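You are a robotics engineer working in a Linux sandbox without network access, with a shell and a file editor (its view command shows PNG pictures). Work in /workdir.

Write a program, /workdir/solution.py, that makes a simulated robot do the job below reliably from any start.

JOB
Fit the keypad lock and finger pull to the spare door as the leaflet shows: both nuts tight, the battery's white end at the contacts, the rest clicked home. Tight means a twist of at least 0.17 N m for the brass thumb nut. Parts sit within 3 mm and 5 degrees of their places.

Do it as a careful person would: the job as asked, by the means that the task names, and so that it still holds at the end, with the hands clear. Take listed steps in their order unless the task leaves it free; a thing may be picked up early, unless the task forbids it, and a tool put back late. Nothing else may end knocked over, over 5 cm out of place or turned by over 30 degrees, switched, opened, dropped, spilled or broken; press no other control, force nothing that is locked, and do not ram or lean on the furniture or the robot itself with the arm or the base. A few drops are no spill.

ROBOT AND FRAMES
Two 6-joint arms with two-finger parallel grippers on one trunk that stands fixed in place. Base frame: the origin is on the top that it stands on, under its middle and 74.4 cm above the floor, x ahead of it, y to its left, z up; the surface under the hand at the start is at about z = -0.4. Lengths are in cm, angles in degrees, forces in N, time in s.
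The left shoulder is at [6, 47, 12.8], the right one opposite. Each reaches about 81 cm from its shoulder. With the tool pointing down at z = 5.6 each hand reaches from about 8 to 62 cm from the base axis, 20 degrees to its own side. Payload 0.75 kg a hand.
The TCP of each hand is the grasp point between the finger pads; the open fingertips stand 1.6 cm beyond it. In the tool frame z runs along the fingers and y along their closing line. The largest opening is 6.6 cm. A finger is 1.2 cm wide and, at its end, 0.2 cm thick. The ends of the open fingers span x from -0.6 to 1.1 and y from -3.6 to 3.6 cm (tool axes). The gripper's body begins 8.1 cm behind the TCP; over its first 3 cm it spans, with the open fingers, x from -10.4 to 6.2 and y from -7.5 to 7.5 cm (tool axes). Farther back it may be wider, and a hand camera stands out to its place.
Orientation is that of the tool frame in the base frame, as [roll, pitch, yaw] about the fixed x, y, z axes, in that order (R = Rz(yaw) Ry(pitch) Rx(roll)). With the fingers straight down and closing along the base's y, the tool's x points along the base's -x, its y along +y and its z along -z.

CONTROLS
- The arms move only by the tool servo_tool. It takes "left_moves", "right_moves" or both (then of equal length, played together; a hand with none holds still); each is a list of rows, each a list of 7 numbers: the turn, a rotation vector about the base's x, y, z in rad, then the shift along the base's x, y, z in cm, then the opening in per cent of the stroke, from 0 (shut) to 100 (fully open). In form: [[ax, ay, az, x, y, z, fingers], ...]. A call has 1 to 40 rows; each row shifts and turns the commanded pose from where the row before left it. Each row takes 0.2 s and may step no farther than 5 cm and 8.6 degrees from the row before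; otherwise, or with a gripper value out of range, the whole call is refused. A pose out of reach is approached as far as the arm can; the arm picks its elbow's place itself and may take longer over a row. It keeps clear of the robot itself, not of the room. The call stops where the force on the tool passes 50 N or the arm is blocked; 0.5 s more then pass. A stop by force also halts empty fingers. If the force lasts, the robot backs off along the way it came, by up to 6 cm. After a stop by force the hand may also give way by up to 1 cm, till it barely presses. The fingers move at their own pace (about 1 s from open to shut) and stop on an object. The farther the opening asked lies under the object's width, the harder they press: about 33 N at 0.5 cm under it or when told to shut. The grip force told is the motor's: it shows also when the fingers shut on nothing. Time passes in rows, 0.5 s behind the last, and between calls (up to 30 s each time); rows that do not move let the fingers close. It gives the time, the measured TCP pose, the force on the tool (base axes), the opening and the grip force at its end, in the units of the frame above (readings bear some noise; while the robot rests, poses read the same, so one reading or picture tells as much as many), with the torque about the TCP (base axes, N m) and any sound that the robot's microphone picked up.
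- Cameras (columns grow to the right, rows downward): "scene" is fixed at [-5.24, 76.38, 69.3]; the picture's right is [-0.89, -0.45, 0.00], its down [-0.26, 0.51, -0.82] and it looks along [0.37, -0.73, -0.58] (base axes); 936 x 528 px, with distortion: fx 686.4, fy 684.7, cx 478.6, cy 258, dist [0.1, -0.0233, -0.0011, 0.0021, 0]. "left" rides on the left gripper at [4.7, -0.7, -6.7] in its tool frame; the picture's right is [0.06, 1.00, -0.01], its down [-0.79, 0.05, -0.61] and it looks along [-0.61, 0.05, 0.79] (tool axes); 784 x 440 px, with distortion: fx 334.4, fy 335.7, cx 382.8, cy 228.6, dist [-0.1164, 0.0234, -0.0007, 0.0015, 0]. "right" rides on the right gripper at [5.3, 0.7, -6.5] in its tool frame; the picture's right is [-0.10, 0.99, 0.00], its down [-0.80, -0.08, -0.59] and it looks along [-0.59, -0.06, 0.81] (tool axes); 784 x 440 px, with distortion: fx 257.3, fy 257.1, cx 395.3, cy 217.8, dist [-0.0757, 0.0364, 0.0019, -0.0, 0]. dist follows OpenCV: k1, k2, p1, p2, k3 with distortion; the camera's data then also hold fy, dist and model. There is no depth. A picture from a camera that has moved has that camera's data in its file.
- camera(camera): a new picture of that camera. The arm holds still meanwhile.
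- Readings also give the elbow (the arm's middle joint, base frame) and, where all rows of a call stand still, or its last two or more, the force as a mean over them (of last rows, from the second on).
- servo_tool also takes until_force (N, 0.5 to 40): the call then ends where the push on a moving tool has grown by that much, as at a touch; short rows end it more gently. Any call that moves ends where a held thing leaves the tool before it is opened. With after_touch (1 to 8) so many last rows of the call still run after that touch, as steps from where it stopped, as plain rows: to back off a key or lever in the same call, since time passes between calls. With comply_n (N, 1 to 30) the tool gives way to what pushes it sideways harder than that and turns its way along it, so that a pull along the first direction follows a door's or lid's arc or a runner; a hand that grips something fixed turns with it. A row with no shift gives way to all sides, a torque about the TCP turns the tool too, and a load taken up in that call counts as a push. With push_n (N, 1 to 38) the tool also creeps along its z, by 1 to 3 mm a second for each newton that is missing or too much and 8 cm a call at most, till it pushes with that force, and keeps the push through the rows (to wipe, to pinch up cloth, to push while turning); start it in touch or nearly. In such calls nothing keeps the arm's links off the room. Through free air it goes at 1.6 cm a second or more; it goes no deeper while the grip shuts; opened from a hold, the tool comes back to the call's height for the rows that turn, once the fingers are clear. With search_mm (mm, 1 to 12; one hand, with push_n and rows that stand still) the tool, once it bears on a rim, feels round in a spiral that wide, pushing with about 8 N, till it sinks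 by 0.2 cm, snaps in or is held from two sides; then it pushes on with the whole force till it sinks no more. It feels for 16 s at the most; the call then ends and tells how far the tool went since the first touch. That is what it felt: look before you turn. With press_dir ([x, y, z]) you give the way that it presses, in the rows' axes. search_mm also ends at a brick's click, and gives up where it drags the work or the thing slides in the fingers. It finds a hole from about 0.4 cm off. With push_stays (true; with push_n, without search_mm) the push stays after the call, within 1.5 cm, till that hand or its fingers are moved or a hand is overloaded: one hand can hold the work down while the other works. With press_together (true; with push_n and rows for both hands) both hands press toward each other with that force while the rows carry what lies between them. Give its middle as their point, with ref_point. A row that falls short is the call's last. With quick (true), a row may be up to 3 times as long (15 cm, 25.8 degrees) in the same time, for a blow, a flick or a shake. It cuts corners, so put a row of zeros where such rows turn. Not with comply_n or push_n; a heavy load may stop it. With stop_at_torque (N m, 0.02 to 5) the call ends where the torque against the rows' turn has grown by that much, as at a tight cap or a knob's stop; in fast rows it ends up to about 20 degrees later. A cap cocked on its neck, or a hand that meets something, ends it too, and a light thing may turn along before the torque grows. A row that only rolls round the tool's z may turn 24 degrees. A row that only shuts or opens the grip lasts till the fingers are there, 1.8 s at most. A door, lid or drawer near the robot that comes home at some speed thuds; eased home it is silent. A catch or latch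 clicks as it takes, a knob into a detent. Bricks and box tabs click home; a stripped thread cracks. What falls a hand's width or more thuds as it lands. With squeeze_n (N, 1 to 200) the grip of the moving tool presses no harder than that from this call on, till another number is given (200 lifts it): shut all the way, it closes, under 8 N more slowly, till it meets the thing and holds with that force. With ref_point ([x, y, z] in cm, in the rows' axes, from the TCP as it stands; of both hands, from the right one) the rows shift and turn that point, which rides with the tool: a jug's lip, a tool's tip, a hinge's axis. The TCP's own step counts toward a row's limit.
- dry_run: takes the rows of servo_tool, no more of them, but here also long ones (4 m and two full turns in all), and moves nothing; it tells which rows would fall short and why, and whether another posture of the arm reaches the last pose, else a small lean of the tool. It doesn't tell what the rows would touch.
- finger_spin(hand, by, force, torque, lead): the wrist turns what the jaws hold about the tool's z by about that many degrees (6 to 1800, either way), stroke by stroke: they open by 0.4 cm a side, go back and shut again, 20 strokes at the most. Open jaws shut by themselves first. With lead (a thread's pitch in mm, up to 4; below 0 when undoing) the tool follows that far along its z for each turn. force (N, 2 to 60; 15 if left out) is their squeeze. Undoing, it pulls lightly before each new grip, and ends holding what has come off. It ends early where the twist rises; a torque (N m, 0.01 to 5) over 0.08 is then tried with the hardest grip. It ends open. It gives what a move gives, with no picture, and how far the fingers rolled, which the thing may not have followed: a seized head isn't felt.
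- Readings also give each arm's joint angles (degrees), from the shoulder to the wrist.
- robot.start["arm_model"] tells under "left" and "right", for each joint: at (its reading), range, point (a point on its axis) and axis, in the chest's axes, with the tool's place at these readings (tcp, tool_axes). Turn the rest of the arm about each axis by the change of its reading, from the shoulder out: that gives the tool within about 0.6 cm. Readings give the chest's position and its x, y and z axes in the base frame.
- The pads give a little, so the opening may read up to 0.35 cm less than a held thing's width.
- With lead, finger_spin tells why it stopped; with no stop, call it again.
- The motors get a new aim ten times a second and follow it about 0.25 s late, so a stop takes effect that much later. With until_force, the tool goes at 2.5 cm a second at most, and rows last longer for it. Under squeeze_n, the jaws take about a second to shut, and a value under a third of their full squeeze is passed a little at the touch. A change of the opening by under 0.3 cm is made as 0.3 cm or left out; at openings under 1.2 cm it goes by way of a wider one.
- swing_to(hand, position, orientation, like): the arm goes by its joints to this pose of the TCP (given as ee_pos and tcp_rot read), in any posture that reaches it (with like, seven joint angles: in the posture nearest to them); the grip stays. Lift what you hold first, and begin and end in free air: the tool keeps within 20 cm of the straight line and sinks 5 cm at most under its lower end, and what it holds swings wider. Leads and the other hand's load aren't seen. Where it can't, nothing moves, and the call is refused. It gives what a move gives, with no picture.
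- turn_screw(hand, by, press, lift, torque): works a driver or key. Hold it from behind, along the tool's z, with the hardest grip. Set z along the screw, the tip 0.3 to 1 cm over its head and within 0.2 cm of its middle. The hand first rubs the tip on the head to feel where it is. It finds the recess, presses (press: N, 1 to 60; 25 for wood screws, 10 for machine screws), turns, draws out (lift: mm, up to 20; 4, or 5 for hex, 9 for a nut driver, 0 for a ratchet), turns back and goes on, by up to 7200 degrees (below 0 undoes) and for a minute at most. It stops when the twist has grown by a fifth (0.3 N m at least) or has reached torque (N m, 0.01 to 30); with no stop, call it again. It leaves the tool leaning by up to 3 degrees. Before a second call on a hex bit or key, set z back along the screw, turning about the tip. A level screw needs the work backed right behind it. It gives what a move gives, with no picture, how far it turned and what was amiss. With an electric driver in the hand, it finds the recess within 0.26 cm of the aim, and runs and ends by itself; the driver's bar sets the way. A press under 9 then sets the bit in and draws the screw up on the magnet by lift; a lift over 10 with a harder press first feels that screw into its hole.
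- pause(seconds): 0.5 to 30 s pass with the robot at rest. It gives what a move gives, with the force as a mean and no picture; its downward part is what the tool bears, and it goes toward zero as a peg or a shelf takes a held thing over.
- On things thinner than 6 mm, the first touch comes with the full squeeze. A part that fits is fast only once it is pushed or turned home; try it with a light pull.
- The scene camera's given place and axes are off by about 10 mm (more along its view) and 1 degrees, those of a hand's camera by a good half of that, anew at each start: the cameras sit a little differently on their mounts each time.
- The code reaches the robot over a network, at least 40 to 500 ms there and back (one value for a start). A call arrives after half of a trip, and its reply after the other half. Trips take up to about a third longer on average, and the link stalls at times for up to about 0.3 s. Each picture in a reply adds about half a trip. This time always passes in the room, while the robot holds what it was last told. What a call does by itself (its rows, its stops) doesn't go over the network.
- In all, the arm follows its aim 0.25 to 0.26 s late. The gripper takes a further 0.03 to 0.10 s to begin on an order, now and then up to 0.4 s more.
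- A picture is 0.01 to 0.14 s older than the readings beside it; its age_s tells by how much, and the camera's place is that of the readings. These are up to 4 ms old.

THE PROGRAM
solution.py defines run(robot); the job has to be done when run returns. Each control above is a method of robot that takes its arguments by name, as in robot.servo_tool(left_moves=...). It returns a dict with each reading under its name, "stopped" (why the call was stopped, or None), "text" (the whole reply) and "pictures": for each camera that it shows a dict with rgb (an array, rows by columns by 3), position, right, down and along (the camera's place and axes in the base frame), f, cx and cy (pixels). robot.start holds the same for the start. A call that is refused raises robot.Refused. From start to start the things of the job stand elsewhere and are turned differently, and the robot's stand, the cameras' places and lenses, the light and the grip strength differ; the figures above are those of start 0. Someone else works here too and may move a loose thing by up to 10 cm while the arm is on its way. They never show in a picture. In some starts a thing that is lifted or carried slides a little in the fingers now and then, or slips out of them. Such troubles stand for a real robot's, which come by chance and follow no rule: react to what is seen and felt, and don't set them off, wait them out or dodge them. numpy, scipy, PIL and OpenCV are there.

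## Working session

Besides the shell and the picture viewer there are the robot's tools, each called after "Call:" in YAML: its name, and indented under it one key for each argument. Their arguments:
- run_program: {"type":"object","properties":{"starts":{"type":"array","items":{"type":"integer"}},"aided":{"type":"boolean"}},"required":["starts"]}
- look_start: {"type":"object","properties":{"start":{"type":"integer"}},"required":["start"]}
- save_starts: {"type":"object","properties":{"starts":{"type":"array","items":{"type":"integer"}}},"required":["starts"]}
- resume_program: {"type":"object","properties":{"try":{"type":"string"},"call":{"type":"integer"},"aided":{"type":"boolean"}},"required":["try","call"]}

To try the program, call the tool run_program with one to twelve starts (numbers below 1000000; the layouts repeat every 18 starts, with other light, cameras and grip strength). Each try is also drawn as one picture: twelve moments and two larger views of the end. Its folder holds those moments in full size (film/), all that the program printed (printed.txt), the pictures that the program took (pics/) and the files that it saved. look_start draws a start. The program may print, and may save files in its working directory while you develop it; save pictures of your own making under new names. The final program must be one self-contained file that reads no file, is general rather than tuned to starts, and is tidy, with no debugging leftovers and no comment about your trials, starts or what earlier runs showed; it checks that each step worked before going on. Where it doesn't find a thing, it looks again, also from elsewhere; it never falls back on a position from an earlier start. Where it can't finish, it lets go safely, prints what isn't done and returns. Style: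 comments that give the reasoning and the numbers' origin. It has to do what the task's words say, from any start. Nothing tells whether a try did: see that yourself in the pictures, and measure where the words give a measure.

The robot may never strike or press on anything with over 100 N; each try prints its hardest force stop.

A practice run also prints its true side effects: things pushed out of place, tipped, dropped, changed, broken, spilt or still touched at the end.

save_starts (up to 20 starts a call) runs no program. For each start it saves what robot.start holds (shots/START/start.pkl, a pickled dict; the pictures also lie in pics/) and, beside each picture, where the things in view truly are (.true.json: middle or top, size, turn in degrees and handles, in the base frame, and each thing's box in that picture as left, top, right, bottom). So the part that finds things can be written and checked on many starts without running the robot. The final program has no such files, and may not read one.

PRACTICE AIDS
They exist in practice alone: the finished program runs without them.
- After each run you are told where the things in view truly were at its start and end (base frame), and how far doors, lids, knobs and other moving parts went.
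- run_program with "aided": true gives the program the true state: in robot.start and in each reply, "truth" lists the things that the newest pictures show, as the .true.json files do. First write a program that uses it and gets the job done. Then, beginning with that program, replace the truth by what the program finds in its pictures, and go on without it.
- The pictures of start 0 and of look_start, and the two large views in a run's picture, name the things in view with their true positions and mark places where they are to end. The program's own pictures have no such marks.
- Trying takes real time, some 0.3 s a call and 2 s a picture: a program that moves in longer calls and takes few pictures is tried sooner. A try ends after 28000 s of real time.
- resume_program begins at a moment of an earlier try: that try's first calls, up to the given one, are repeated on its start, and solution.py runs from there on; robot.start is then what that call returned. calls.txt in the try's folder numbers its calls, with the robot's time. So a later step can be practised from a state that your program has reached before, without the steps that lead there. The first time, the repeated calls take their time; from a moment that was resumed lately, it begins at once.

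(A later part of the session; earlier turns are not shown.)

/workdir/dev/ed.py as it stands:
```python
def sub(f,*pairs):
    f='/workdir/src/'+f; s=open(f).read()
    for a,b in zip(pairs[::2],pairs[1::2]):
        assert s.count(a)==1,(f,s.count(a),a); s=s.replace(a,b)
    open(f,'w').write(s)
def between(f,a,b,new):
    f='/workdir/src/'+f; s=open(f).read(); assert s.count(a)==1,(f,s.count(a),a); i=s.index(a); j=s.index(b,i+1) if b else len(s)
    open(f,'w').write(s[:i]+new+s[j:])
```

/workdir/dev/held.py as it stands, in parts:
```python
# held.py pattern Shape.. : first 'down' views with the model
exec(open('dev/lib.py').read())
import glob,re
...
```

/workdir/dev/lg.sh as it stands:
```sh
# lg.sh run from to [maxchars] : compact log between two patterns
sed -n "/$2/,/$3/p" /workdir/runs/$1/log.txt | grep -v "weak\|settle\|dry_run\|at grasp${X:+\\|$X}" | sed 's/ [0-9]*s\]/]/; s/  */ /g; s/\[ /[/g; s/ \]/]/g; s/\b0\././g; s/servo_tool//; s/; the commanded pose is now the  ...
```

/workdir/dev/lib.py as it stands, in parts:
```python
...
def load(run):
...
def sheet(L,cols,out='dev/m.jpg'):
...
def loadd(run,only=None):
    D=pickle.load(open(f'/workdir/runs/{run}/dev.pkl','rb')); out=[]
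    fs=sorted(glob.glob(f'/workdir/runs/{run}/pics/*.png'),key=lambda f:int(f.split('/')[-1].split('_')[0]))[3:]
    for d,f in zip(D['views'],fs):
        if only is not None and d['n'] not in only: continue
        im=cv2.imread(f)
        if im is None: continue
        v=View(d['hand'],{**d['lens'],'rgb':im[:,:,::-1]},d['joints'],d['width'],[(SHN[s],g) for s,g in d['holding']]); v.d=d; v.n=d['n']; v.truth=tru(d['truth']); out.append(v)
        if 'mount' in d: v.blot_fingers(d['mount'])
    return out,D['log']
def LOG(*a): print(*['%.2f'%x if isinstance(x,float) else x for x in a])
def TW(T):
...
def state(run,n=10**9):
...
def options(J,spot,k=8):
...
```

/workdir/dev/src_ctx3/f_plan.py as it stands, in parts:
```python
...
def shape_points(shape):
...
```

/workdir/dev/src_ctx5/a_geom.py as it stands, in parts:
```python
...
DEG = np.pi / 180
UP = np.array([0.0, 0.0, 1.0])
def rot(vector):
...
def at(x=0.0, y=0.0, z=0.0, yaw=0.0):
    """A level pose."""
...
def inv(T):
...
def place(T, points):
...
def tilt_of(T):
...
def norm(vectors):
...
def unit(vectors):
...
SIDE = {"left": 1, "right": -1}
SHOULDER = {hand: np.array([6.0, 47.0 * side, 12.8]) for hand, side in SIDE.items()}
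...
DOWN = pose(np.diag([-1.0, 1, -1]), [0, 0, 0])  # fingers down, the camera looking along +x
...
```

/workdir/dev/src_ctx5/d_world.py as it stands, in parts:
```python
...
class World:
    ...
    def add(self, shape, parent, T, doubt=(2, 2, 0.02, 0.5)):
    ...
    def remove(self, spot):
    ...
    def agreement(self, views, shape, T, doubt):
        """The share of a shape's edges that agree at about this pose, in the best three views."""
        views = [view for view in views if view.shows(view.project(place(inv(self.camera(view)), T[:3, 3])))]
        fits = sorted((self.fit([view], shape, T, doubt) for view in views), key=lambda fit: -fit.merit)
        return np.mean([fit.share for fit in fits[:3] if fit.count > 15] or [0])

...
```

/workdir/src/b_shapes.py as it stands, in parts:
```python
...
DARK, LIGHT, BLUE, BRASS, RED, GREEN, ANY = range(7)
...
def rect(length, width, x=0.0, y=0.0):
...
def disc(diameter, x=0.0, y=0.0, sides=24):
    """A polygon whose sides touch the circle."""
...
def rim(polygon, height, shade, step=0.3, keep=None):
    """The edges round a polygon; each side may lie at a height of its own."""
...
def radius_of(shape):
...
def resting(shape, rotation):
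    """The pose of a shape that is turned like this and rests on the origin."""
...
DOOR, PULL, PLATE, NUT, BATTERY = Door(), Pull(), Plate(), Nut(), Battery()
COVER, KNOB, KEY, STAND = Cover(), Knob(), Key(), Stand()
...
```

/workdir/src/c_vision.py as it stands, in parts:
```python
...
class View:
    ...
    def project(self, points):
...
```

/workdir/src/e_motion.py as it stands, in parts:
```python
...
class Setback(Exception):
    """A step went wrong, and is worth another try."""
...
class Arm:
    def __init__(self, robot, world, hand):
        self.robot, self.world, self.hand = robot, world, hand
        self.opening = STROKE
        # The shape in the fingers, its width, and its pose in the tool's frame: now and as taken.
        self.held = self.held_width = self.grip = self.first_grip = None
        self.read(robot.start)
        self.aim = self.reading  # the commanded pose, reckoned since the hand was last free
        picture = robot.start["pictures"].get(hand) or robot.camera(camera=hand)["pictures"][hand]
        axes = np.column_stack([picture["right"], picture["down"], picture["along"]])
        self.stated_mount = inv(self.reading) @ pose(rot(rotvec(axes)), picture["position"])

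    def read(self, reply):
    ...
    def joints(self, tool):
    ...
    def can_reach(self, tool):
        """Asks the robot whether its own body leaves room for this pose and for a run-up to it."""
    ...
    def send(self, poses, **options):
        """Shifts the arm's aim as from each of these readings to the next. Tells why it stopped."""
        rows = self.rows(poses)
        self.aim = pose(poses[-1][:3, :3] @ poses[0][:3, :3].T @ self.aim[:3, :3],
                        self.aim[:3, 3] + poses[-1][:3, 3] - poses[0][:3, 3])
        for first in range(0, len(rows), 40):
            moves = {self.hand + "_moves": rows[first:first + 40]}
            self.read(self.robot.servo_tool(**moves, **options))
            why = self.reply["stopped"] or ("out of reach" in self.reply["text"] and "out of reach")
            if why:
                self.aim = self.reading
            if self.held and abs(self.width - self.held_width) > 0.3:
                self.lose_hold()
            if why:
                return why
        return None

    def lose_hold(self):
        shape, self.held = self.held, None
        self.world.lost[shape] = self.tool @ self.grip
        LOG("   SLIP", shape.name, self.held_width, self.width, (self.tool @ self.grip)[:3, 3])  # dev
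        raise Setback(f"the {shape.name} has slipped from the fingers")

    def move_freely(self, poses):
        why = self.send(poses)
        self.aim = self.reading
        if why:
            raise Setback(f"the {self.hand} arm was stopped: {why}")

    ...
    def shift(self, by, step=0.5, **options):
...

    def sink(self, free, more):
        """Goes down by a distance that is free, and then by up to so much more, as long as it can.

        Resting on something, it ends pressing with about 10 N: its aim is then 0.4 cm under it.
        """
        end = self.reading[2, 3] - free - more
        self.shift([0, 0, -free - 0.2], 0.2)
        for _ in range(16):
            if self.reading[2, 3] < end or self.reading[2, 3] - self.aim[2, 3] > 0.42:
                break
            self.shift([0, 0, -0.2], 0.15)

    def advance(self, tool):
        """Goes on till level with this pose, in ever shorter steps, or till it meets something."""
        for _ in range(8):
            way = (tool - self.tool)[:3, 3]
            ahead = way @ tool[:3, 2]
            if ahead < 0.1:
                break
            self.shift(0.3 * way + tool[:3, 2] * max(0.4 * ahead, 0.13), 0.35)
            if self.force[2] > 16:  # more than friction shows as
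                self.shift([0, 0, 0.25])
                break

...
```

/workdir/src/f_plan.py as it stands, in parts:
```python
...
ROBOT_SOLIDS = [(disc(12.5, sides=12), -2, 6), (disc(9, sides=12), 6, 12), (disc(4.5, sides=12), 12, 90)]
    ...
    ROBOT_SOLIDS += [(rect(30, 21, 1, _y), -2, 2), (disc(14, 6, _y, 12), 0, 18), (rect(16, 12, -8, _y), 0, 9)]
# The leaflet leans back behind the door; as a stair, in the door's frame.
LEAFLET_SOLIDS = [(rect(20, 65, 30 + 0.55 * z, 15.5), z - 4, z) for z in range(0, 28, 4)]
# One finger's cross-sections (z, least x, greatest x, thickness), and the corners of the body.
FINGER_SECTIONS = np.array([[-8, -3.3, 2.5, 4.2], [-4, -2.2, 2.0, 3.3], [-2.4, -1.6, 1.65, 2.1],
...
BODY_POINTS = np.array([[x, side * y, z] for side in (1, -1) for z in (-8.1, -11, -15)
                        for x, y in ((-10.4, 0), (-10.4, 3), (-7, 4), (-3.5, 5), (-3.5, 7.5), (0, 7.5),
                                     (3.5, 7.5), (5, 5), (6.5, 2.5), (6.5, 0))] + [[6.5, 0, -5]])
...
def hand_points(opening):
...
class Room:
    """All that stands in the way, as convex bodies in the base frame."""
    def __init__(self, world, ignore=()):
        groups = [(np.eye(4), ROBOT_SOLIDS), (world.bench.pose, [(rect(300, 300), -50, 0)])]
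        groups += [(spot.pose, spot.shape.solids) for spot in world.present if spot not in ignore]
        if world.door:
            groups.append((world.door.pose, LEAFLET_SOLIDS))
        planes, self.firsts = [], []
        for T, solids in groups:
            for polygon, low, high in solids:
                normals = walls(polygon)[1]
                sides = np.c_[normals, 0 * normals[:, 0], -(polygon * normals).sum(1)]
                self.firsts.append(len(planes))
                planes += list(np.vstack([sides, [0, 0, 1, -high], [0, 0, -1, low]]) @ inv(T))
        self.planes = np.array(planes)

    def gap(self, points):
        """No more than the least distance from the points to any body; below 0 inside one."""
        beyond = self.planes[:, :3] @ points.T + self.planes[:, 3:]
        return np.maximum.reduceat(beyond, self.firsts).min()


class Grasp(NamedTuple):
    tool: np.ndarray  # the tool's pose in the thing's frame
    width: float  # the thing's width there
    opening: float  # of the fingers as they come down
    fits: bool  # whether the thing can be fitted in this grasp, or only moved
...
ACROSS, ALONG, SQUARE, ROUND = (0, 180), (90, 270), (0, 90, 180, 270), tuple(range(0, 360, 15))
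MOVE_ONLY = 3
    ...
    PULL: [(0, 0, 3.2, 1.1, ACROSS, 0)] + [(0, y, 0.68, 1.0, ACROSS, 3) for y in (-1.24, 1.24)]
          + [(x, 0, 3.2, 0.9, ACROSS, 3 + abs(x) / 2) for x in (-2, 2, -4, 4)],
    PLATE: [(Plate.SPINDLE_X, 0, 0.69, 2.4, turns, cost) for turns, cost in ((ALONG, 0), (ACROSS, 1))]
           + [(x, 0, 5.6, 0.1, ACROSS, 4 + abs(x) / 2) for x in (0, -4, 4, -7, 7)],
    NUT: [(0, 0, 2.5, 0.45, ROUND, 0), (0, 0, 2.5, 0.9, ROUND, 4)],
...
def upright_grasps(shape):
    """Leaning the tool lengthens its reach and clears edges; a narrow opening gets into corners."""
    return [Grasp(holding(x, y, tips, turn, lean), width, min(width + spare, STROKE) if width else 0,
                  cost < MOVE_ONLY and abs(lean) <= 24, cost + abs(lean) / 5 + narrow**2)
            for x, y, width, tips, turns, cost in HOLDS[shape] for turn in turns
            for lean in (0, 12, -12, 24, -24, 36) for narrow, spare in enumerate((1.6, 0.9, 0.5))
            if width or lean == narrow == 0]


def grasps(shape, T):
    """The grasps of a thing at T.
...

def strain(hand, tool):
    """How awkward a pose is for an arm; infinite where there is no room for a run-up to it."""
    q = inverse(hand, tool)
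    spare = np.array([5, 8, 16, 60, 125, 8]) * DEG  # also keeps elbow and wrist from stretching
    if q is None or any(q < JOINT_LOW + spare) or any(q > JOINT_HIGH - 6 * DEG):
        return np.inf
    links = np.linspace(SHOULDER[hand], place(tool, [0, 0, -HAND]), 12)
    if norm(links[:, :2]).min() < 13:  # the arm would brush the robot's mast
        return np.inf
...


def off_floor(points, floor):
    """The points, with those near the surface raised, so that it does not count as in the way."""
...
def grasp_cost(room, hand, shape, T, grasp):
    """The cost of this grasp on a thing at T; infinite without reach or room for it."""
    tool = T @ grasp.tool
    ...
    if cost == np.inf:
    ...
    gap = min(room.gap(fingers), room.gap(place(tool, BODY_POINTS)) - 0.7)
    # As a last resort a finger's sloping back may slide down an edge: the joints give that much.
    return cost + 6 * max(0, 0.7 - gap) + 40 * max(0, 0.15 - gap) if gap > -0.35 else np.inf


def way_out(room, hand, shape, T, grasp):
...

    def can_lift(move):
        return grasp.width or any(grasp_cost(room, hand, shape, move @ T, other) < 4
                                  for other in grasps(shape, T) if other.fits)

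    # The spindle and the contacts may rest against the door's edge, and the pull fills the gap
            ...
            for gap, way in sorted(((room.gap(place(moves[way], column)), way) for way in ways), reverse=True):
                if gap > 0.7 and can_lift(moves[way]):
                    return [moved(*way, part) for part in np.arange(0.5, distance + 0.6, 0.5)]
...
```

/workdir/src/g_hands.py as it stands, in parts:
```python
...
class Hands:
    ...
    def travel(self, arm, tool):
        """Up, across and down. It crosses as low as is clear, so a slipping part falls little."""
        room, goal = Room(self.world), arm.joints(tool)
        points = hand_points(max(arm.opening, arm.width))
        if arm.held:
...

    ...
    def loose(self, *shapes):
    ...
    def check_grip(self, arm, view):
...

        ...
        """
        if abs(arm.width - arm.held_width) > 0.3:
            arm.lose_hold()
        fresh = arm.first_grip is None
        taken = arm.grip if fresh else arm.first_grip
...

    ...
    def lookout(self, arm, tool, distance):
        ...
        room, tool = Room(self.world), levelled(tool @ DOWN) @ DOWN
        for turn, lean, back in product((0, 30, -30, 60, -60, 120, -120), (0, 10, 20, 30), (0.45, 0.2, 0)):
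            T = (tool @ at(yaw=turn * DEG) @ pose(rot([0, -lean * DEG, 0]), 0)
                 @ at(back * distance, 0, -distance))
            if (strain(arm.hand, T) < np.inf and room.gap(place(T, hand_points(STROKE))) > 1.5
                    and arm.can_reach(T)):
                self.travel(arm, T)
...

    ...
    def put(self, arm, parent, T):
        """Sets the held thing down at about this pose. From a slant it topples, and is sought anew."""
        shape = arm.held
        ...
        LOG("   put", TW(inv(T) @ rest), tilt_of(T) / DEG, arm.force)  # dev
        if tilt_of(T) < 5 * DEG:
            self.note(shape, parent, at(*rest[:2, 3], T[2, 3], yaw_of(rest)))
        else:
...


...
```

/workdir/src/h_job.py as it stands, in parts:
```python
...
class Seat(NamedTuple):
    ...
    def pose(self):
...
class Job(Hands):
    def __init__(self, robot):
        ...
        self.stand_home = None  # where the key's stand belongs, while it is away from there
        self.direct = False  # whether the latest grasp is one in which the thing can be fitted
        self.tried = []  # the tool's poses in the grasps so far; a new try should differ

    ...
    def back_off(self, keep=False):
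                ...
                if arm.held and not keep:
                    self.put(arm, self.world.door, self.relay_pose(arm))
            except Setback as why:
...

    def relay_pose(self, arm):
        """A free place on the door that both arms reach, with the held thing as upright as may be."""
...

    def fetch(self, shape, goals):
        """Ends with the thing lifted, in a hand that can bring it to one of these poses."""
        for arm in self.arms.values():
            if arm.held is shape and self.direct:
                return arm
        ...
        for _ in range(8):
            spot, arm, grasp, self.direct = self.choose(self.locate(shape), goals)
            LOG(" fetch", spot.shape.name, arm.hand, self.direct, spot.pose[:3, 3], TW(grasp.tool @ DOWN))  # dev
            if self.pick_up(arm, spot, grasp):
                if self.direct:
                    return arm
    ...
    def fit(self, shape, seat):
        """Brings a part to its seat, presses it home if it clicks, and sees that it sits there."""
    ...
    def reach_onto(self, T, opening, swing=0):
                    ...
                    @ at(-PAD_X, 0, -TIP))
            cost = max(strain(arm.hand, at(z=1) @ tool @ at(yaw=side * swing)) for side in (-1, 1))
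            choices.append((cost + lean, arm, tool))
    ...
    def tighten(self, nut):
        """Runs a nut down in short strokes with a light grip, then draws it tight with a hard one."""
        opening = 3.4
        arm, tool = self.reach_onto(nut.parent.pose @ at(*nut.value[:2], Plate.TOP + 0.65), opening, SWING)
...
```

```bash
cd /workdir; X='grip' bash dev/lg.sh 028_start18 '== finger' 'cpu' 2600; echo; grep "search\|found\|lock plate" runs/028_start20/log.txt | sed 's/  */ /g' | cut -c1-130; echo;  X='grip\|hover' bash dev/lg.sh 028_start35 '== keypad' 'cpu' 800
```

```text
[63] == finger pull
[64] fetch finger pull right True [65.21 -20.61 -.1] [-.26 . 2.91] r[. -24. .]
[68] again finger pull [(164, .94), (164, .94), (28, .14), (27, .13), (19, .09)]
[69] fetch finger pull right False [65.21 -20.35 -.02] [-.54 -1.24 2.5] r[-37.4 . 176.1]
[73] again finger pull [(166, .85), (166, .85), (38, .19), (20, .1), (21, .12)]
[74] >  {} right hand out of reach, approached as far as the arm can: row 26 (row 26: the arm is stretched; short by .4 cm and 4.0 degrees)
[79] hover 2 .02 [. .01 .] r[-. . -.2]
[79] !! the finger pull is not under the hand
[82] == finger pull
[83] fetch finger pull right False [64.99 -19.91 -.16] [-4.54 . 2.4] r[-37.4 . 176.1]
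[87] again finger pull [(5, .03), (25, .17), (24, .14), (24, .13), (16, .09)]
[87] again finger pull [(5, .03), (190, .92), (141, .77), (38, .21), (43, .21)]
[87] !! the finger pull cannot be got from where it lies
[90] == finger pull
[93] >  {} right hand out of reach, approached as far as the arm can: row 15 (row 15: the arm is stretched; short by 1.2 cm and 7.0 degrees)
[93] !! the right arm was stopped on its way
[97] == finger pull
[109] search finger pull [64.11 -10.61 .18] []
[136] search finger pull [64.36 -11.36 .02] [(26, 169)]
[180] search finger pull [64.33 -11.58 -.03] [(33, 166), (24, 15)]
[193] search finger pull [59.54 -8.11 3.82] [(35, 173)]
[235] search finger pull [64.58 -11.33 -.01] []
[248] search finger pull [59.79 -13.07 3.82] [(34, 20)]
[248] !!!! stop the finger pull was not found
[253] cpu 374.87

[63 118s] lock plate 0.35 (array([ 77.5, -26.1]), 'truth-est [-43.2 29.3 0.07] yaw 80.6 tilt 0')
[105 254s] search lock plate [37.83 25.63 3.23] [(25, 33)]
[118 299s] search lock plate [10.41 52.75 6.03] []
[131 340s] search lock plate [37.96 51.23 2.23] [(81, 171), (58, 90), (44, 48), (41, 90), (33, 16), (32, 17)]
[143 380s] search lock plate [40.93 58.27 4.15] [(100, 160), (46, 64), (41, 78), (40, 54), (39, 90), (38, 90)]
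[143 380s] found [46.38 58.36 3.27] truth-est [-12.08 -55.16 -3.77] yaw -120.5 tilt 0
[420 881s] search finger pull [32.49 0.28 3.32] [(38, 75), (37, 75), (37, 73), (22, 12), (21, 13), (21, 11)]
[444 941s] search finger pull [30.99 0.03 3.35] [(40, 104), (26, 74), (24, 18), (22, 73), (20, 83), (19, 82)]
[457 972s] search finger pull [28.67 17.1 4.92] [(38, 169), (34, 52), (32, 81), (24, 16), (19, 43), (17, 15)]
[499 1090s] search finger pull [36.36 26.25 4.93] [(36, 73), (34, 75), (25, 7)]
[515 1132s] search finger pull [15.99 58.29 1.15] [(50, 174), (44, 32), (43, 80), (43, 15), (42, 79), (41, 78)]
[533 1180s] search finger pull [ 2.66 59.62 1.15] [(37, 180), (36, 21), (36, 20), (33, 13), (33, 8), (31, 18)]
[578 1306s] search finger pull [ 15.37 -36.87 4.92] [(47, 20), (43, 21), (31, 41), (26, 41), (20, 64), (19, 37)]
[592 1343s] search finger pull [ 31.5 -25. 3.35] [(58, 49), (49, 47), (48, 47), (46, 167), (45, 47), (44, 48)]
[608 1383s] search finger pull [ 60.67 -33.6 1.13] [(18, 32), (14, 27)]
[608 1383s] !!!! stop the finger pull was not found

[700] == keypad cover
[705] fetch keypad cover left False [16. 35.25 -.1] [7.35 . 2.78] r[. 12. .]
[709] again keypad cover [(175, 1.0), (175, 1.0), (59, .31), (114, .65)]
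[722] shut 5.49 [-.05 .01 .04] r[. -. -.1] [2. .34 2.37]
[725] slid 3.50 [.11 .53 .01] r[-.1 .3 .4] [-8.2 6.7 13.8]
[726] !!!! stop there is no free place on the door
[728] cpu 198.72
```

```bash
cd /workdir && cat > dev/pics.py <<'E'
# pics.py run:n,n run:n .. : whole pictures (the view at or just before each call)
exec(open('dev/lib.py').read())
L=[]
for a in sys.argv[1:]:
    run,ns=a.split(':'); al=[v['n'] for v in pickle.load(open(f'runs/{run}/dev.pkl','rb'))['views']]
    V,_=loadd(run,[max(x for x in al if x<=int(n)) for n in ns.split(',')])
    for v in V:
        im=cv2.rotate(v.lens['rgb'][:,:,::-1].copy(),cv2.ROTATE_180); cv2.putText(im,run[-2:]+' '+str(v.n),(2,20),0,.7,(0,255,255),2); L.append(cv2.resize(im,None,fx=.62,fy=.62,interpolation=3))
sheet(L,min(3,len(L)))
E
python dev/pics.py 028_start18:87,101,109 028_start20:143,572,578; grep -B12 -A3 SLIP runs/028_start20/log.txt | grep -v "weak\|settle" | sed 's/  */ /g' | cut -c1-150 | tail -7; X='grip\|hover' bash dev/lg.sh 028_start29 '== key$' 'cpu' 6000 | grep -v "above" | cut -c1-125 | head -c 3300
```

```text
[400 846s] grip 39 0.45 change [-0.24 -0.01 -0.74] r[-1.2 46.9 0.9]
[400 846s] down [-0.11 -0.17 1.67] r[-0.1 -0.4 -0. ] [-3.04 -1.23 11.93] truth-est [ 0.3 -0.01 -1.54] yaw -0.1 tilt 20
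[402 850s] !! the finger pull does not go into its seat
[404 852s] SLIP finger pull 3.08 2.74 [32.49 0.28 3.43]
[404 852s] !!! backing off the finger pull has slipped from the fingers
[404 852s] == finger pull
[420 881s] search finger pull [32.49 0.28 3.32] [(38, 75), (37, 75), (37, 73), (22, 12), (21, 13), (21, 11)]
[821] == key
[822] fetch key right True [35.3 -39.3 .38] [. .26 3.91] r[-18.8 -18.8 -88.6]
[827] again key [(54, 1.0), (54, 1.0), (17, .31), (14, .26)]
[839] shut 2.28 [-.02 .04 .09] r[.1 -.1 -.4] [1.48 1.17 2.27]
[857] down [-.07 -.02 1.] r[-3.7 -. -.6] [1.38 2.35 9.3] truth-est [.06 -.26 -.01] yaw .3 tilt 4
[873] down [-.06 .73 1.09] r[-.7 -.2 -.5] [2.13 2.99 11.2] truth-est [.06 -.24 -.01] yaw .1 tilt 2
[873] gauge [. .04 -.04]
[879] !! the right arm cannot reach [33. 8. 14.]
[882] == key
[882] !! the right arm cannot reach [34. 8. 16.]
[892] put [-. -.33 .18] r[-.4 .2 .5] .00 [-.5 -.8 6.3]
[896] == key
[897] fetch key left True [23.16 .9 3.56] [. .15 3.68] r[. . 90.]
[904] again key [(16, .3), (23, .43)]
[904] again key [(16, .3), (22, .41), (8, .15), (28, .52)]
[904] !! the key is no longer where it was
[907] == key
[919] search key [23.19 .83 3.55] [(84, 90), (75, 90), (74, 85), (59, 7), (59, 0), (57, 11)]
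[919] found [23.07 .65 3.86] truth-est [-.87 -1.65 -.36] yaw 10.5 tilt 90
[920] fetch key right True [23.07 .65 3.86] [-. 1.42 3.07] r[-44.4 44.4 81.8]
[925] again key [(68, .94), (68, .94)]
[934] shut 2.28 [.3 .14 -.37] r[. .9 -.5] [-2.78 -6.81 2.45]
[951] down [-.05 . 1.14] r[-2.5 -.1 -.4] [-1.06 -2.32 6.41] truth-est [.08 -.11 -.21] yaw -.7 tilt 0
[967] down [-.13 .47 1.63] r[-.1 .2 -.3] [-.73 -.5 8.98] truth-est [.09 .05 -.51] yaw -.7 tilt 2
[967] gauge [-. .11 -.4]
[979] down [-.03 .08 1.19] r[-.7 -.1 -.3] [-1.79 -2.04 4.55] truth-est [.09 -.04 -.27] yaw -.8 tilt 0
[998] down [-. .11 1.19] r[.9 . -.6] [-.88 -2.05 5.66] truth-est [.01 -.01 -.37] yaw -.5 tilt 2
[1015] down [-.1 .09 1.38] r[3.8 -.7 .3] [-.3 -.25 6.88] truth-est [. .07 -.37] yaw -.3 tilt 4
[1032] down [.03 .02 1.27] r[-2.7 .5 -.3] [-.38 -.46 4.28] truth-est [.03 -.19 -.37] yaw -.7 tilt 2
[1053] down [-.14 .61 1.44] r[-.1 -.1 -.3] [-1.01 -2.11 7.14] truth-est [.05 -.11 -.35] yaw -.7 tilt 1
[1053] gauge [-. .06 -.39]
[1066] down [-.04 .13 1.04] r[4.6 .3 -.1] [.38 .71 6.76] truth-est [.05 .11 -.05] yaw -.9 tilt 3
[1081] down [-.02 .09 .86] r[-1.4 -.4 -.6] [-1.07 -.27 4.79] truth-est [.07 -.13 -.07] yaw -.4 tilt 3
[1102] down [.25 -.13 1.18] r[1. -.5 -.2] [1.15 2.7 7.72] truth-est [.04 -.05 -.08] yaw .2 tilt 1
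[1112] down [-.34 .04 1.25] r[1.3 -. .2] [1.89 3.32 8.] truth-est [.04 -.08 -.15] yaw -.2 tilt 1
[1114] !! the key does not go into its seat
[1127] put [-.02 .06 -.] r[-.3 . -.] .00 [.1 -.9 7.]
[1131] == key
[1132] fetch key left True [23.05 .61 3.55] [. .15 3.68] r[. . 90.]
[1138] again key [(0, .0), (38, .7)]
[1139] fetch key left True [25.97 -1.18 3.57] [. .15 3.68] r[. . 90.]
[1143] again key [(15, .28), (7, .13)]
[1143] again key [(15, .28), (8, .15), (35, .65), (19, .35), (28, .52)]
[1144] fetch key left True [32.04 2.57 3.56] [. .15 3.68] r[. . 90.]
[1148] again key [(8, .15), (30, .56), (21, .39)]
[1148] again key [(8, .15), (38, .7), (31, .57), (16, .3), (21, .39)]
[1149] fetch key left True [28.65 -.3 3.61] [. .15 3.68] r[. . 90.]
[1153] again key [(21, .39), (17, .31)]
[1153] again key [(21, .39), (23, .43), (19, .35), (27, .5)]
[1153] !! the key is no longer where it was
[1156] == key
[1169] search key [28.65 -.28 3.51] [(85, 90), (76, 90), (75, 90), (67, 5), (52, 8), (51, 9)]
[1169] found [30.25 -3.28 3.8] truth-est [-1.65 .78 -.3] yaw -38.2 tilt 90
```

View /workdir/dev/m.jpg

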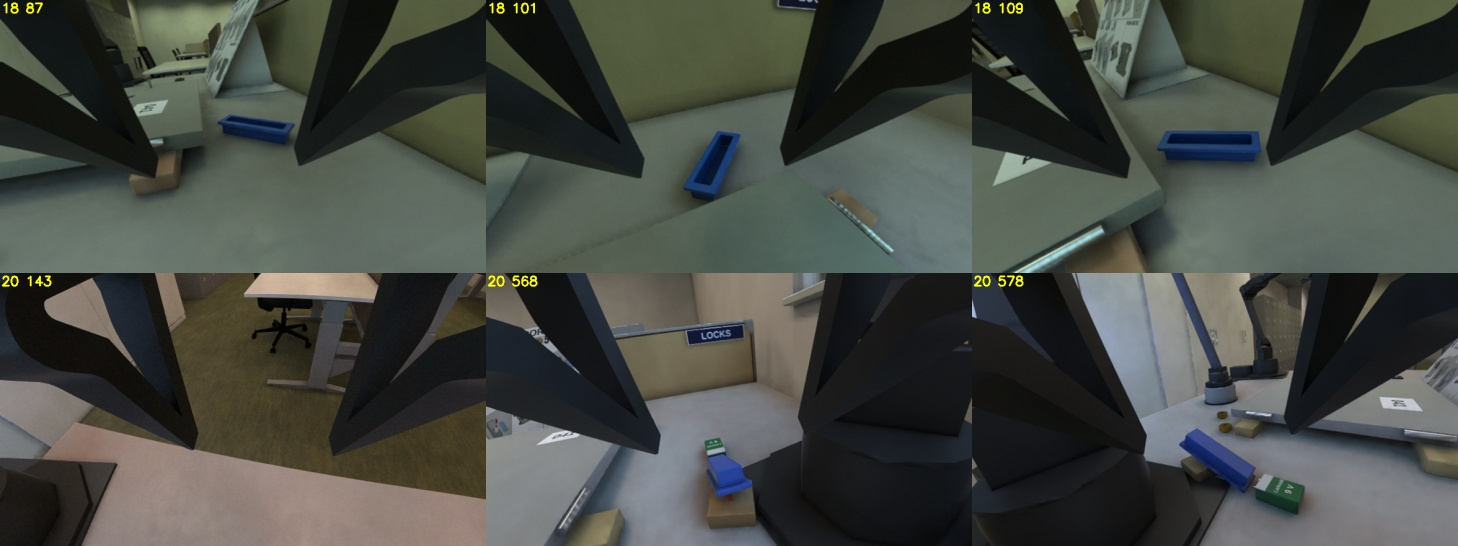

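```bash
cd /workdir && python - <<'E'
import re,glob
for f in sorted(glob.glob('runs/028_*/log.txt')):
    s=re.sub(r'\n\s+',' ',open(f).read()); o=[]
    for l in s.split('\n'):
        if ' stroke ' in l: st=l.split('stroke')[1].split()[0]
        if ' twist ' in l:
            v=[float(x) for x in re.findall(r'\[([-\d\. e+]+)\]',l)[0].split()]; o.append(f'{st}:{len(v)}/{sum(v[-6:])/6:.2f}/{l.split()[-1]}'.replace('0.','.'))
        if '== thumb' in l or 'did not come' in l: o.append('|' if '==' in l else '!')
    print(f[14:16],*o)
E
X='grip\|hover' bash dev/lg.sh 028_start33 '== keypad' 'above' 900; grep -A1 " twist " runs/028_start28/log.txt | sed 's/  */ /g; s/\b0\././g' | cut -c1-200 | sed -n '10,15p'
```

```text
18
20
22 | 28:6/.24/.22 | 8:14/.04/.60 20:14/.03/.60 30:14/.24/.52
24 | 1:14/.04/.60 13:14/.04/.60 29:8/.22/.43 |
27 | | 29:14/.24/.57 |
28 | 32:14/-.03/.60 34:14/-.01/.60 36:14/.01/.60 38:14/-.01/.60 40:14/-.02/.60 42:14/.01/.60 44:14/-.01/.60 46:14/.00/.60 48:14/-.01/.60 ! 32:14/-.01/.60 34:14/-.00/.60 36:14/-.02/.60 38:14/-.03/.60 40:14/-.03/.60 42:14/-.01/.60 44:14/-.01/.60 46:14/-.01/.60 48:14/-.02/.60 ! 8:6/.21/.28 | 13:14/.04/.60 29:6/.26/.17
29 | 28:5/.24/.11 | 28:6/.25/.19
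30 | 28:5/.23/.13 | 28:5/.23/.12
31 | 2:14/.03/.60 31:11/.22/.55 | 28:11/.23/.58
32 | 28:6/.23/.23 | | 28:6/.21/.28
33 | 21:14/.06/.60 29:7/.22/.36 | 28:7/.26/.32
35 | 1:14/.07/.60 29:5/.22/.15 | 28:6/.22/.26
[732] == keypad cover
[733] fetch keypad cover left False [37. 17.5 -.65] [-3.34 -.11 3.88] r[. . -45.]
[737] again keypad cover [(191, .77), (190, .77), (42, .18), (39, .25), (39, .21)]
[748] shut .00 [-.2 -.01 -.31] r[.2 -.8 .3] [.32 -1.78 13.21]
[751] slid 2.50 [-.35 -.53 .01] r[.3 -.4 .5] [3.1 -6.8 10.5]
[756] fetch keypad cover left True [36.83 19.35 -.65] [.15 . 2.78] r[. . .]
[760] again keypad cover [(241, .97), (241, .97), (52, .21), (66, .3), (46, .21)]
[772] shut 5.53 [.04 -.02 -.05] r[.3 .2 -.2] [.49 -1.45 3.62]
[775] slid 1.50 [.39 -.01 -.01] r[-.1 .2 .3] [-7.5 4.2 6.4]
[792] above [-.05 .05] [-.08 -.01 1.79] r[-. -.1 .1] [.94 -2.08 1.48]
[491 915s] stroke 42 [ .08 -.11 -.11] r[ 1. -. 37.1] [ 1.4 -5.6 -3.9] 2.35 .08
[508 934s] twist [-.11 .06 -. -.01 .02 .06 .02 .03 -.01 .03 .01 .04 .01 . ] .10 .60
[512 943s] stroke 44 [-.16 -.27 -.11] r[ 1.6 -.1 37.3] [ 3.5 -10.2 -7.7] 2.38 .12
[529 961s] twist [-.19 -.01 -.03 . -.02 .01 -.02 -.01 . -.05 -.01 .03 -.01 -.03] .10 .60
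[533 971s] stroke 46 [-.18 -.31 -.03] r[ 1.8 -.2 37.4] [ 3.9 -11.2 -5.8] 2.38 .12
[550 989s] twist [-.05 -.03 -.01 -.02 . -.03 -. -.02 -. .03 -.01 -.01 -.01 .01] .10 .60
```

```bash
cd /workdir && X='hover' bash dev/lg.sh 028_start28 '== thumb' 'stroke 12' 1500;  grep "stroke 0\|stroke 8" runs/028_start28/log.txt | sed 's/  */ /g' | cut -c1-120; grep -h "seated thumb" runs/02[78]_*/log.txt | sed 's/.*nut//; s/  */ /g; s/\b0\././g; s/truth-est//; s/yaw.*tilt/t/' | tr '\n' ';' | cut -c1-1500
```

```text
[191] == thumb nut
[192] fetch thumb nut right True [15.3 -14.85 -.74] [-.03 -.05 2.18] r[6.3 -10.9 59.8]
[197] again thumb nut [(57, .83), (57, .83)]
[213] shut 2.38 [.06 -.03 .07] r[-.1 .1 -.5] [-.12 .95 1.52]
[215] grip 47 .90 change [-.02 -. .03] r[.3 -.6 -.1]
[222] grip 50 .94 change [-.02 .01 .03] r[.3 .7 -.1]
[228] grip 47 .89 change [-.02 .01 .03] r[.2 .6 -.]
[228] above [-.03 -.06] [.05 -.09 1.66] r[.3 . -.1] [.21 1.32 1.73]
[235] grip 48 .91 change [-.05 .01 .] r[.3 1. -.1]
[235] down [. .03 .52] r[.1 .1 .] [-1.09 -1.18 4.58] truth-est [-.35 -.12 .21] yaw -.0 tilt 0
[248] seated thumb nut .94 [-.04 .08 -.15 -.] truth-est [-.29 -.14 .3] yaw .0 tilt 0
[258] stroke 0 [-.16 -.3 .12] r[1.1 -.5 37.2] [3.5 -7.9 -.1] 2.42 .08
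[306] stroke 12 [.16 -.04 .1] r[.6 .1 37.6] [1.9 -7.7 -4.7] 2.35 .07
[965] == thumb nut
[966] fetch thumb nut right False [27.4 -29.65 -.86] [.04 .14 2.03] r[. . 75.]
[972] again thumb nut [(56, .81), (56, .81)]
[986] shut 2.38 [.06 -.05 .1] r[.1 -. .1] [.65 .77 2.2]
[988] grip 51 .98 change [-. .01 .] r[-1. -.5 .]
[993] grip 49 .94 change [-.02 -. .04] r[. .4 -.]
[998] put [-.02 .03 -.12] r[-. -.2 .2] .00 [.9 1.5 10.9]
[1003] fetch thumb nut left True [23.33 .11 3.06] [.08 -.13 2.03] r[. . -60.]
[1009] again thumb nut [(63, .91), (63, .91)]
[1021] shut 2.35 [-.03 .04 -.05] r[-.1 -.2 -.1] [.38 -1.57 2.32]
[1023] grip 49 .98 change [.01 . .04] r[.7 .3 -.]
[1030] grip 45 .90 change [-.02 .01 .04] r[.4 1.3 .]
[1036] grip 42 .84 change [-.02 . .03] r[-.1 1[258 469s] stroke 0 [-0.16 -0.3 0.12] r[ 1.1 -0.5 37.2] [ 3.5 -7.9 -0.1] 2.42 0.08
[589 1050s] stroke 0 [-0.19 -0.33 0.12] r[ 1. -0.2 37.5] [ 0.6 -3.6 -0.1] 2.38 0.10
[920 1631s] stroke 0 [-0.13 -0.27 0.15] r[ 0.6 -0.1 37.4] [ 2.4 -6.3 -0.6] 2.40 0.14
[952 1708s] stroke 8 [ 0.08 -0.15 0.26] r[ 0.3 0.5 37.2] [ 3.4 -7.7 -2. ] 2.40 0.26
[1064 1897s] stroke 0 [ 0.08 -0.05 0.35] r[ 0.1 0.7 37.2] [-3. 2.4 -0.5] 2.40 0.15
 .96 [-.02 .29 -.31 -. ]  [.65 .2 .24] t 0; .97 [ . .08 -.11 . ]  [.47 .24 .29] t 0; .99 [-.13 .07 -.07 . ]  [-. .01 .07] t 0; .97 [-.03 -.08 -.09 . ]  [-.12 .01 .05] t 0; .96 [-.05 -.01 .03 . ]  [-.32 -.1 .16] t 0; .96 [-.02 .04 -.04 -. ]  [-.27 .05 .23] t 0; 1.00 [-.07 -. .01 . ]  [ .26 -.01 .01] t 0; .87 [ .03 -.07 -.18 . ]  [.23 .06 .15] t 0; .97 [-.03 .05 .1 -. ]  [-.26 -.14 -.02] t 0; .97 [.03 .04 .09 . ]  [-.28 -.03 .01] t 0; .97 [-.08 .06 -.07 -. ]  [-.18 -.29 .27] t 0; .97 [-.05 .14 -.18 -. ]  [-.23 -.43 .28] t 0; .93 [-.1 .1 -.1 -. ]  [ .5 -.15 .15] t 0; .99 [-.03 -.02 -.1 -. ]  [ .47 -.08 .15] t 0; .94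 [-.04 .08 -.15 -. ]  [-.29 -.14 .3 ] t 0; .99 [-.05 -.07 .01 -. ]  [-.34 .19 .14] t 0; .94 [-.11 .09 -.06 . ]  [ .18 -.18 .05] t 0; .94 [-.03 .09 .04 . ]  [ .1 -.28 -.04] t 0; .94 [-.07 .09 .06 -. ]  [-.78 .19 -.06] t 0; .97 [-. .1 .09 -. ]  [-.82 .46 -.04] t 0; .97 [ . -.03 .12 -. ]  [-.5 .36 -.35] t 0; .99 [-.02 -.05 .08 . ]  [-.45 .52 -.3 ] t 0; .99 [-.09 -.04 .04 . ]  [-.37 -.12 .05] t 0; .91 [-.06 .01 . . ]  [-.45 -.04 .1 ] t 0; .93 [-.13 -.01 -.04 . ]  [-.09 -.44 -.03] t 0; .88 [-.04 -.1 -. -. ]  [-.23 -.29 -.1 ] t 0; .93 [-.06 .13 -.15 -. ]  [-.13 -.15 .39] t 0; .90 [ .01 .04 .04 -. ]  [-.23 .06 .03] t 0;
```

```bash
cd /workdir && python - <<'E'
exec(open('dev/ed.py').read())
sub('d_world.py','''        return np.mean([fit.share for fit in fits[:3] if fit.count > 15] or [0])''',
'''        least = 12 + 3 * radius_of(shape)  # more than one straight side could give
        return np.mean([fit.share for fit in fits[:3] if fit.count > least] or [0])''')
sub('e_motion.py','''        self.held = self.held_width = self.grip = self.first_grip = None
''','''        self.held = self.held_width = self.grip = self.first_grip = None
        self.fits = False  # whether that part can be fitted as it is held
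''','''            if self.held and abs(self.width - self.held_width) > 0.3:
                self.lose_hold()
''','''            self.check_hold()
''')
between('e_motion.py','    def lose_hold','    def move_freely','''    def check_hold(self):
        """The opening tells when a part has turned in the fingers, or has fallen out of them."""
        if self.held and abs(self.width - self.held_width) > 0.3:
            self.read(self.robot.pause(seconds=1.5))
            LOG("   SLIP", self.held.name, self.held_width, self.width, (self.tool @ self.grip)[:3, 3])  # dev
            shape, self.held_width, self.fits = self.held, self.width, False
            if self.width < 0.35:
                self.held = None
                self.world.lost[shape] = self.tool @ self.grip
            raise Setback(f"the {shape.name} has slipped")

''')
between('e_motion.py','    def sink(','    def advance','''    def sink(self, free, more):
        """Goes down by a distance that is free, and then by up to so much more, as long as it can.

        It rests on something once it presses with 10 N and its aim lies 0.4 cm under it; friction
        alone could give either of these, depending on the posture, but not both.
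        """
        end = self.reading[2, 3] - free - more
        self.shift([0, 0, -free - 0.2], 0.2)
        for _ in range(20):
            lag = self.reading[2, 3] - self.aim[2, 3]
            if self.reading[2, 3] < end or lag > (0.4 if self.force[2] > 10 else 1.1):
                break
            self.shift([0, 0, -0.2], 0.15)

''')
sub('f_plan.py','''# The leaflet leans back behind the door; as a stair, in the door's frame.
LEAFLET_SOLIDS = [(rect(20, 65, 30 + 0.55 * z, 15.5), z - 4, z) for z in range(0, 28, 4)]
''','',
'''        if world.door:
            groups.append((world.door.pose, LEAFLET_SOLIDS))
        planes, self.firsts = [], []
''','''        planes, self.firsts, self.door = [], [], world.door
''','''        return np.maximum.reduceat(beyond, self.firsts).min()
''','''        return np.maximum.reduceat(beyond, self.firsts).min()

    def trespass(self, tool):
        """How far the hand reaches into where the leaflet may stand, leaning back behind the door."""
        x, y, z = place(inv(self.door.pose) @ tool, BODY_POINTS).T
        return max(0, np.minimum(x - 20 - 0.55 * z, 33 - abs(y - 15)).max())
''','''    # As a last resort a finger's''','''    cost += 2 * room.trespass(tool)
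    # As a last resort a finger's''',
'''          + [(x, 0, 3.2, 0.9, ACROSS, 3 + abs(x) / 2) for x in (-2, 2, -4, 4)],
''','''          + [(x, 0, 3.2, 0.9, ACROSS, 3 + abs(x) / 2) for x in (-2, 2, -4, 4)]
          + [(x, 0, 0, 1.0, ROUND[::2], 16) for x in (-3.2, 3.2)],
''','if width or lean == narrow == 0]','if width or narrow == 0 <= lean]')
sub('g_hands.py','''        room, goal = Room(self.world), arm.joints(tool)
''','''        toward = unit(SHOULDER[arm.hand] - tool[:3, 3])[:2]
        for _ in range(8):  # beyond the arm's length, a little nearer will do
            if self.world.joints(arm.hand, at(*-0.1 * toward) @ tool) is None:
                tool = at(*0.4 * toward) @ tool
        room, goal = Room(self.world), arm.joints(tool)
''','''        if abs(arm.width - arm.held_width) > 0.3:
            arm.lose_hold()
''','''        arm.check_hold()
''','''        for turn, lean, back in product((0, 30, -30, 60, -60, 120, -120), (0, 10, 20, 30), (0.45, 0.2, 0)):
''','''        for leave, turn, lean, back in product((0, 8), (0, 30, -30, 60, -60, 120, -120, 180),
                                               (0, 10, 20, 30), (0.45, 0.2, 0)):
''','''                    and arm.can_reach(T)):''','''                    and room.trespass(T) <= leave and arm.can_reach(T)):''',
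'''        if tilt_of(T) < 5 * DEG:
            self.note''','''        if tilt_of(T) < 5 * DEG and shape is not KEY:
            self.note''',
'''"""Sets the held thing down at about this pose. From a slant it topples, and is sought anew."""''',
'''"""Sets the held thing down at about this pose. What will topple is sought anew."""''')
sub('h_job.py','''        self.direct = False  # whether the latest grasp is one in which the thing can be fitted
''','','if arm.held is shape and self.direct:','if arm.held is shape and arm.fits:',
'spot, arm, grasp, self.direct = self.choose','spot, arm, grasp, arm.fits = self.choose','arm.hand, self.direct, spot','arm.hand, arm.fits, spot',
'                if self.direct:','                if arm.fits:','opening = 3.4','opening = 4.2  # a finger that brushed the nut on the way back would undo the stroke',
'at(z=1) @ tool @ at(yaw=side * swing)','tool @ at(z=-2.2, yaw=side * swing)')
s=open('src/h_job.py').read().replace('self.put(arm, self.world.door, self.relay_pose(arm))','self.put(arm, *self.relay(arm))'); open('src/h_job.py','w').write(s)
between('h_job.py','    def relay_pose','    def fetch','''    def relay(self, arm):
        """A free place for the held thing, at best on the door where both arms reach: (parent, pose)."""
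        world, room, choices = self.world, Room(self.world), []
        lying = righted(arm.held, arm.grip)
        points = place(lying, shape_points(arm.held))
        around = np.vstack([points + np.c_[unit(points[:, :2]), np.full(len(points), 0.8)],
                            np.c_[disc(7), np.full(24, 0.8)],
                            off_floor(place(lying @ inv(arm.grip), hand_points(arm.width)) - 2 * UP, 0)])
        places = [(world.door, x, y) for x in (-14, -12, -10) for y in range(-16, 10, 2)]
        places += [(world.door, x, -10) for x in (-6, -3, 0)]
        places += [(world.bench, x, y * SIDE[arm.hand]) for x in (30, 35, 40) for y in range(24, 48, 4)]
        for (parent, x, y), turn in product(places, range(0, 360, 30)):
            local = at(x, y, 0, turn * DEG)
            T = parent.pose @ local @ lying
            cost = strain(arm.hand, at(z=3) @ T @ inv(arm.grip))
            cost += max(norm(T[:2, 3] - shoulder[:2]) for shoulder in SHOULDER.values()) / 2
            cost += 2 * T[0, 2] * (T[2, 2] < 0.5)  # a fallen thing's foot should point away
            if cost < np.inf and place(local, points)[:, 0].min() > -16.5 + 2.5 * (T[2, 2] < 0.99):
                cost += 200 * max(0, 0.3 - room.gap(place(parent.pose @ local, around)))
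                choices.append((cost, parent, T))
        return min(choices, key=lambda choice: choice[0])[1:]

''')
sub('f_plan.py','''def strain(hand, tool):''','''def righted(shape, grip):
    """How a held thing can be set down: as nearly upright as the hand's body allows."""
    hanging = DOWN @ grip
    axis = unit(np.cross(hanging[:3, 2], UP))
    if abs(axis[0]) > 0.9 and abs(tilt_of(hanging) - 90 * DEG) < 35 * DEG:
        return resting(shape, rot(axis * 55 * DEG) @ hanging[:3, :3])  # a long thing, sideways
    for turn in np.linspace((tilt_of(hanging) + 15 * DEG) % (90 * DEG) - 15 * DEG, 0, 20):
        lying = resting(shape, rot(axis * turn) @ hanging[:3, :3])
        if place(lying @ inv(grip), BODY_POINTS)[:, 2].min() > 1:
            break
    return lying


def strain(hand, tool):''','''cost < MOVE_ONLY and abs(lean) <= 24,''','''cost < MOVE_ONLY and abs(lean) <= (12 if shape is KEY else 24),''')
E
python dev/build.py; sed -n '1,/^def state/p' dev/lib.py | cut -c1-200 | grep -A6 "class FakeArm"; cat dev/t34.py | head -30; python - <<'E'
exec(open('/workdir/dev/lib.py').read())
import time
J=state('028_start35',710); s=J.loose(COVER)[0]; options(J,s,4)
a=J.arms['left']; g=[g for g in grasps(COVER,s.pose) if abs(g.tool[0,3]-7.35)<.02][0]
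a.held=COVER; a.grip=inv(g.tool); a.width=5.5; J.world.remove(s); t=time.time(); p,T=J.relay(a); print(p.shape,TW(inv(p.pose)@T),time.time()-t)
J=state('028_start18',90); s=J.loose(PULL)[0]; J.world.remove(s); s=J.world.add(PULL,J.world.bench,at(64.3,-11.4,s.pose[2,3],-29*DEG)); options(J,s,5)
E
```

```text
class FakeArm:
    def __init__(s,h): s.hand=h
    def can_reach(s,T): return True
def state(run,n=10**9):
exec(open('dev/lib.py').read())
for run,sh,n in (('025_start24',NUT,999),('025_start18',PULL,80),('025_start21',PLATE,999)):
    J=state(run,n)
    for sp in J.loose(sh): print(run,TW(inv(J.world.door.pose)@sp.pose)); options(J,sp,2)
  7.6 left [7.15 0.   2.78] r[0. 0. 0.] w 5.6 o 6.6 None
  8.5 left [6.85 0.   2.78] r[  0.   0. 180.] w 5.6 o 6.6 None
  8.6 left [7.15 0.   2.78] r[0. 0. 0.] w 5.6 o 6.5 None
  9.5 left [6.85 0.   2.78] r[  0.   0. 180.] w 5.6 o 6.5 None
<__main__.Door object at 0x7fd658d5f4d0> [ -6. -10.   0.] r[  0.  -0. 150.] 0.2822456359863281
  27.3 right [ 2.97 -0.39  2.81] r[ 18.8 -32.6  57.9] w 0 o 0.0 None
  28.7 right [-3.33 -0.23  2.81] r[ 12.6 -21.8  59.1] w 0 o 0.0 None
  31.3 right [-3.2  -0.26  2.81] r[ 18.8 -18.8  88.6] w 0 o 0.0 None
  36.5 right [ 2.81 -0.23  2.81] r[  9.4 -35.2  29. ] w 0 o 0.0 None
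```

```bash
cd /workdir && python - <<'E'
exec(open('dev/ed.py').read())
sub('f_plan.py','''    def can_lift(move):
        return grasp.width or any(grasp_cost(room, hand, shape, move @ T, other) < 4
                                  for other in grasps(shape, T) if other.fits)
''','''    def can_lift(move, cost):
        return grasp.width or any(grasp_cost(room, hand, shape, move @ T, other) < cost
                                  for other in grasps(shape, T) if other.width and other.cost < cost)
''','can_lift(moves[way])','can_lift(moves[way], 2 + 2 * distance)')
E
python dev/build.py; python - <<'E'
exec(open('/workdir/dev/lib.py').read())
import time
J=state('028_start18',90); s=J.loose(PULL)[0]; J.world.remove(s); s=J.world.add(PULL,J.world.bench,at(64.3,-11.4,s.pose[2,3],-29*DEG)); t=time.time(); options(J,s,2); print(time.time()-t)
L=[]
for run,rng,sy in (('028_start35',range(700,722),1),('028_start20',range(560,580),-1)):
  V,_=loadd(run,rng)
  for v in (V[:1] if sy>0 else V[-3:]):
    im=v.lens['rgb'][:,:,::-1].copy(); im=cv2.LUT(im,(255*(np.arange(256)/255)**.6).astype(np.uint8)); C=v.d['camera']
    for (poly,lo,hi) in ROBOT_SOLIDS[3:]:
        for z,col in ((max(lo,-.2),(0,255,0)),(hi,(0,0,255))):
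            P=place(inv(C),rim(poly,z,ANY,1.0)[:,:3]); P=P[(P[:,2]>1)&(norm(P[:,:2])<2*P[:,2])]
            for p in v.project(P): cv2.circle(im,(int(p[0]),int(p[1])),2,col,-1)
    L.append(cv2.resize(cv2.rotate(im,cv2.ROTATE_180),None,fx=.8,fy=.8))
sheet(L,2)
E
```

```text
  27.3 right [ 2.97 -0.39  2.81] r[ 18.8 -32.6  57.9] w 0 o 0.0 [ 6.6  -6.83  0.  ] r[0. 0. 0.]
  28.7 right [-3.33 -0.23  2.81] r[ 12.6 -21.8  59.1] w 0 o 0.0 [ 6.6  -6.83  0.  ] r[0. 0. 0.]
0.6412389278411865
```

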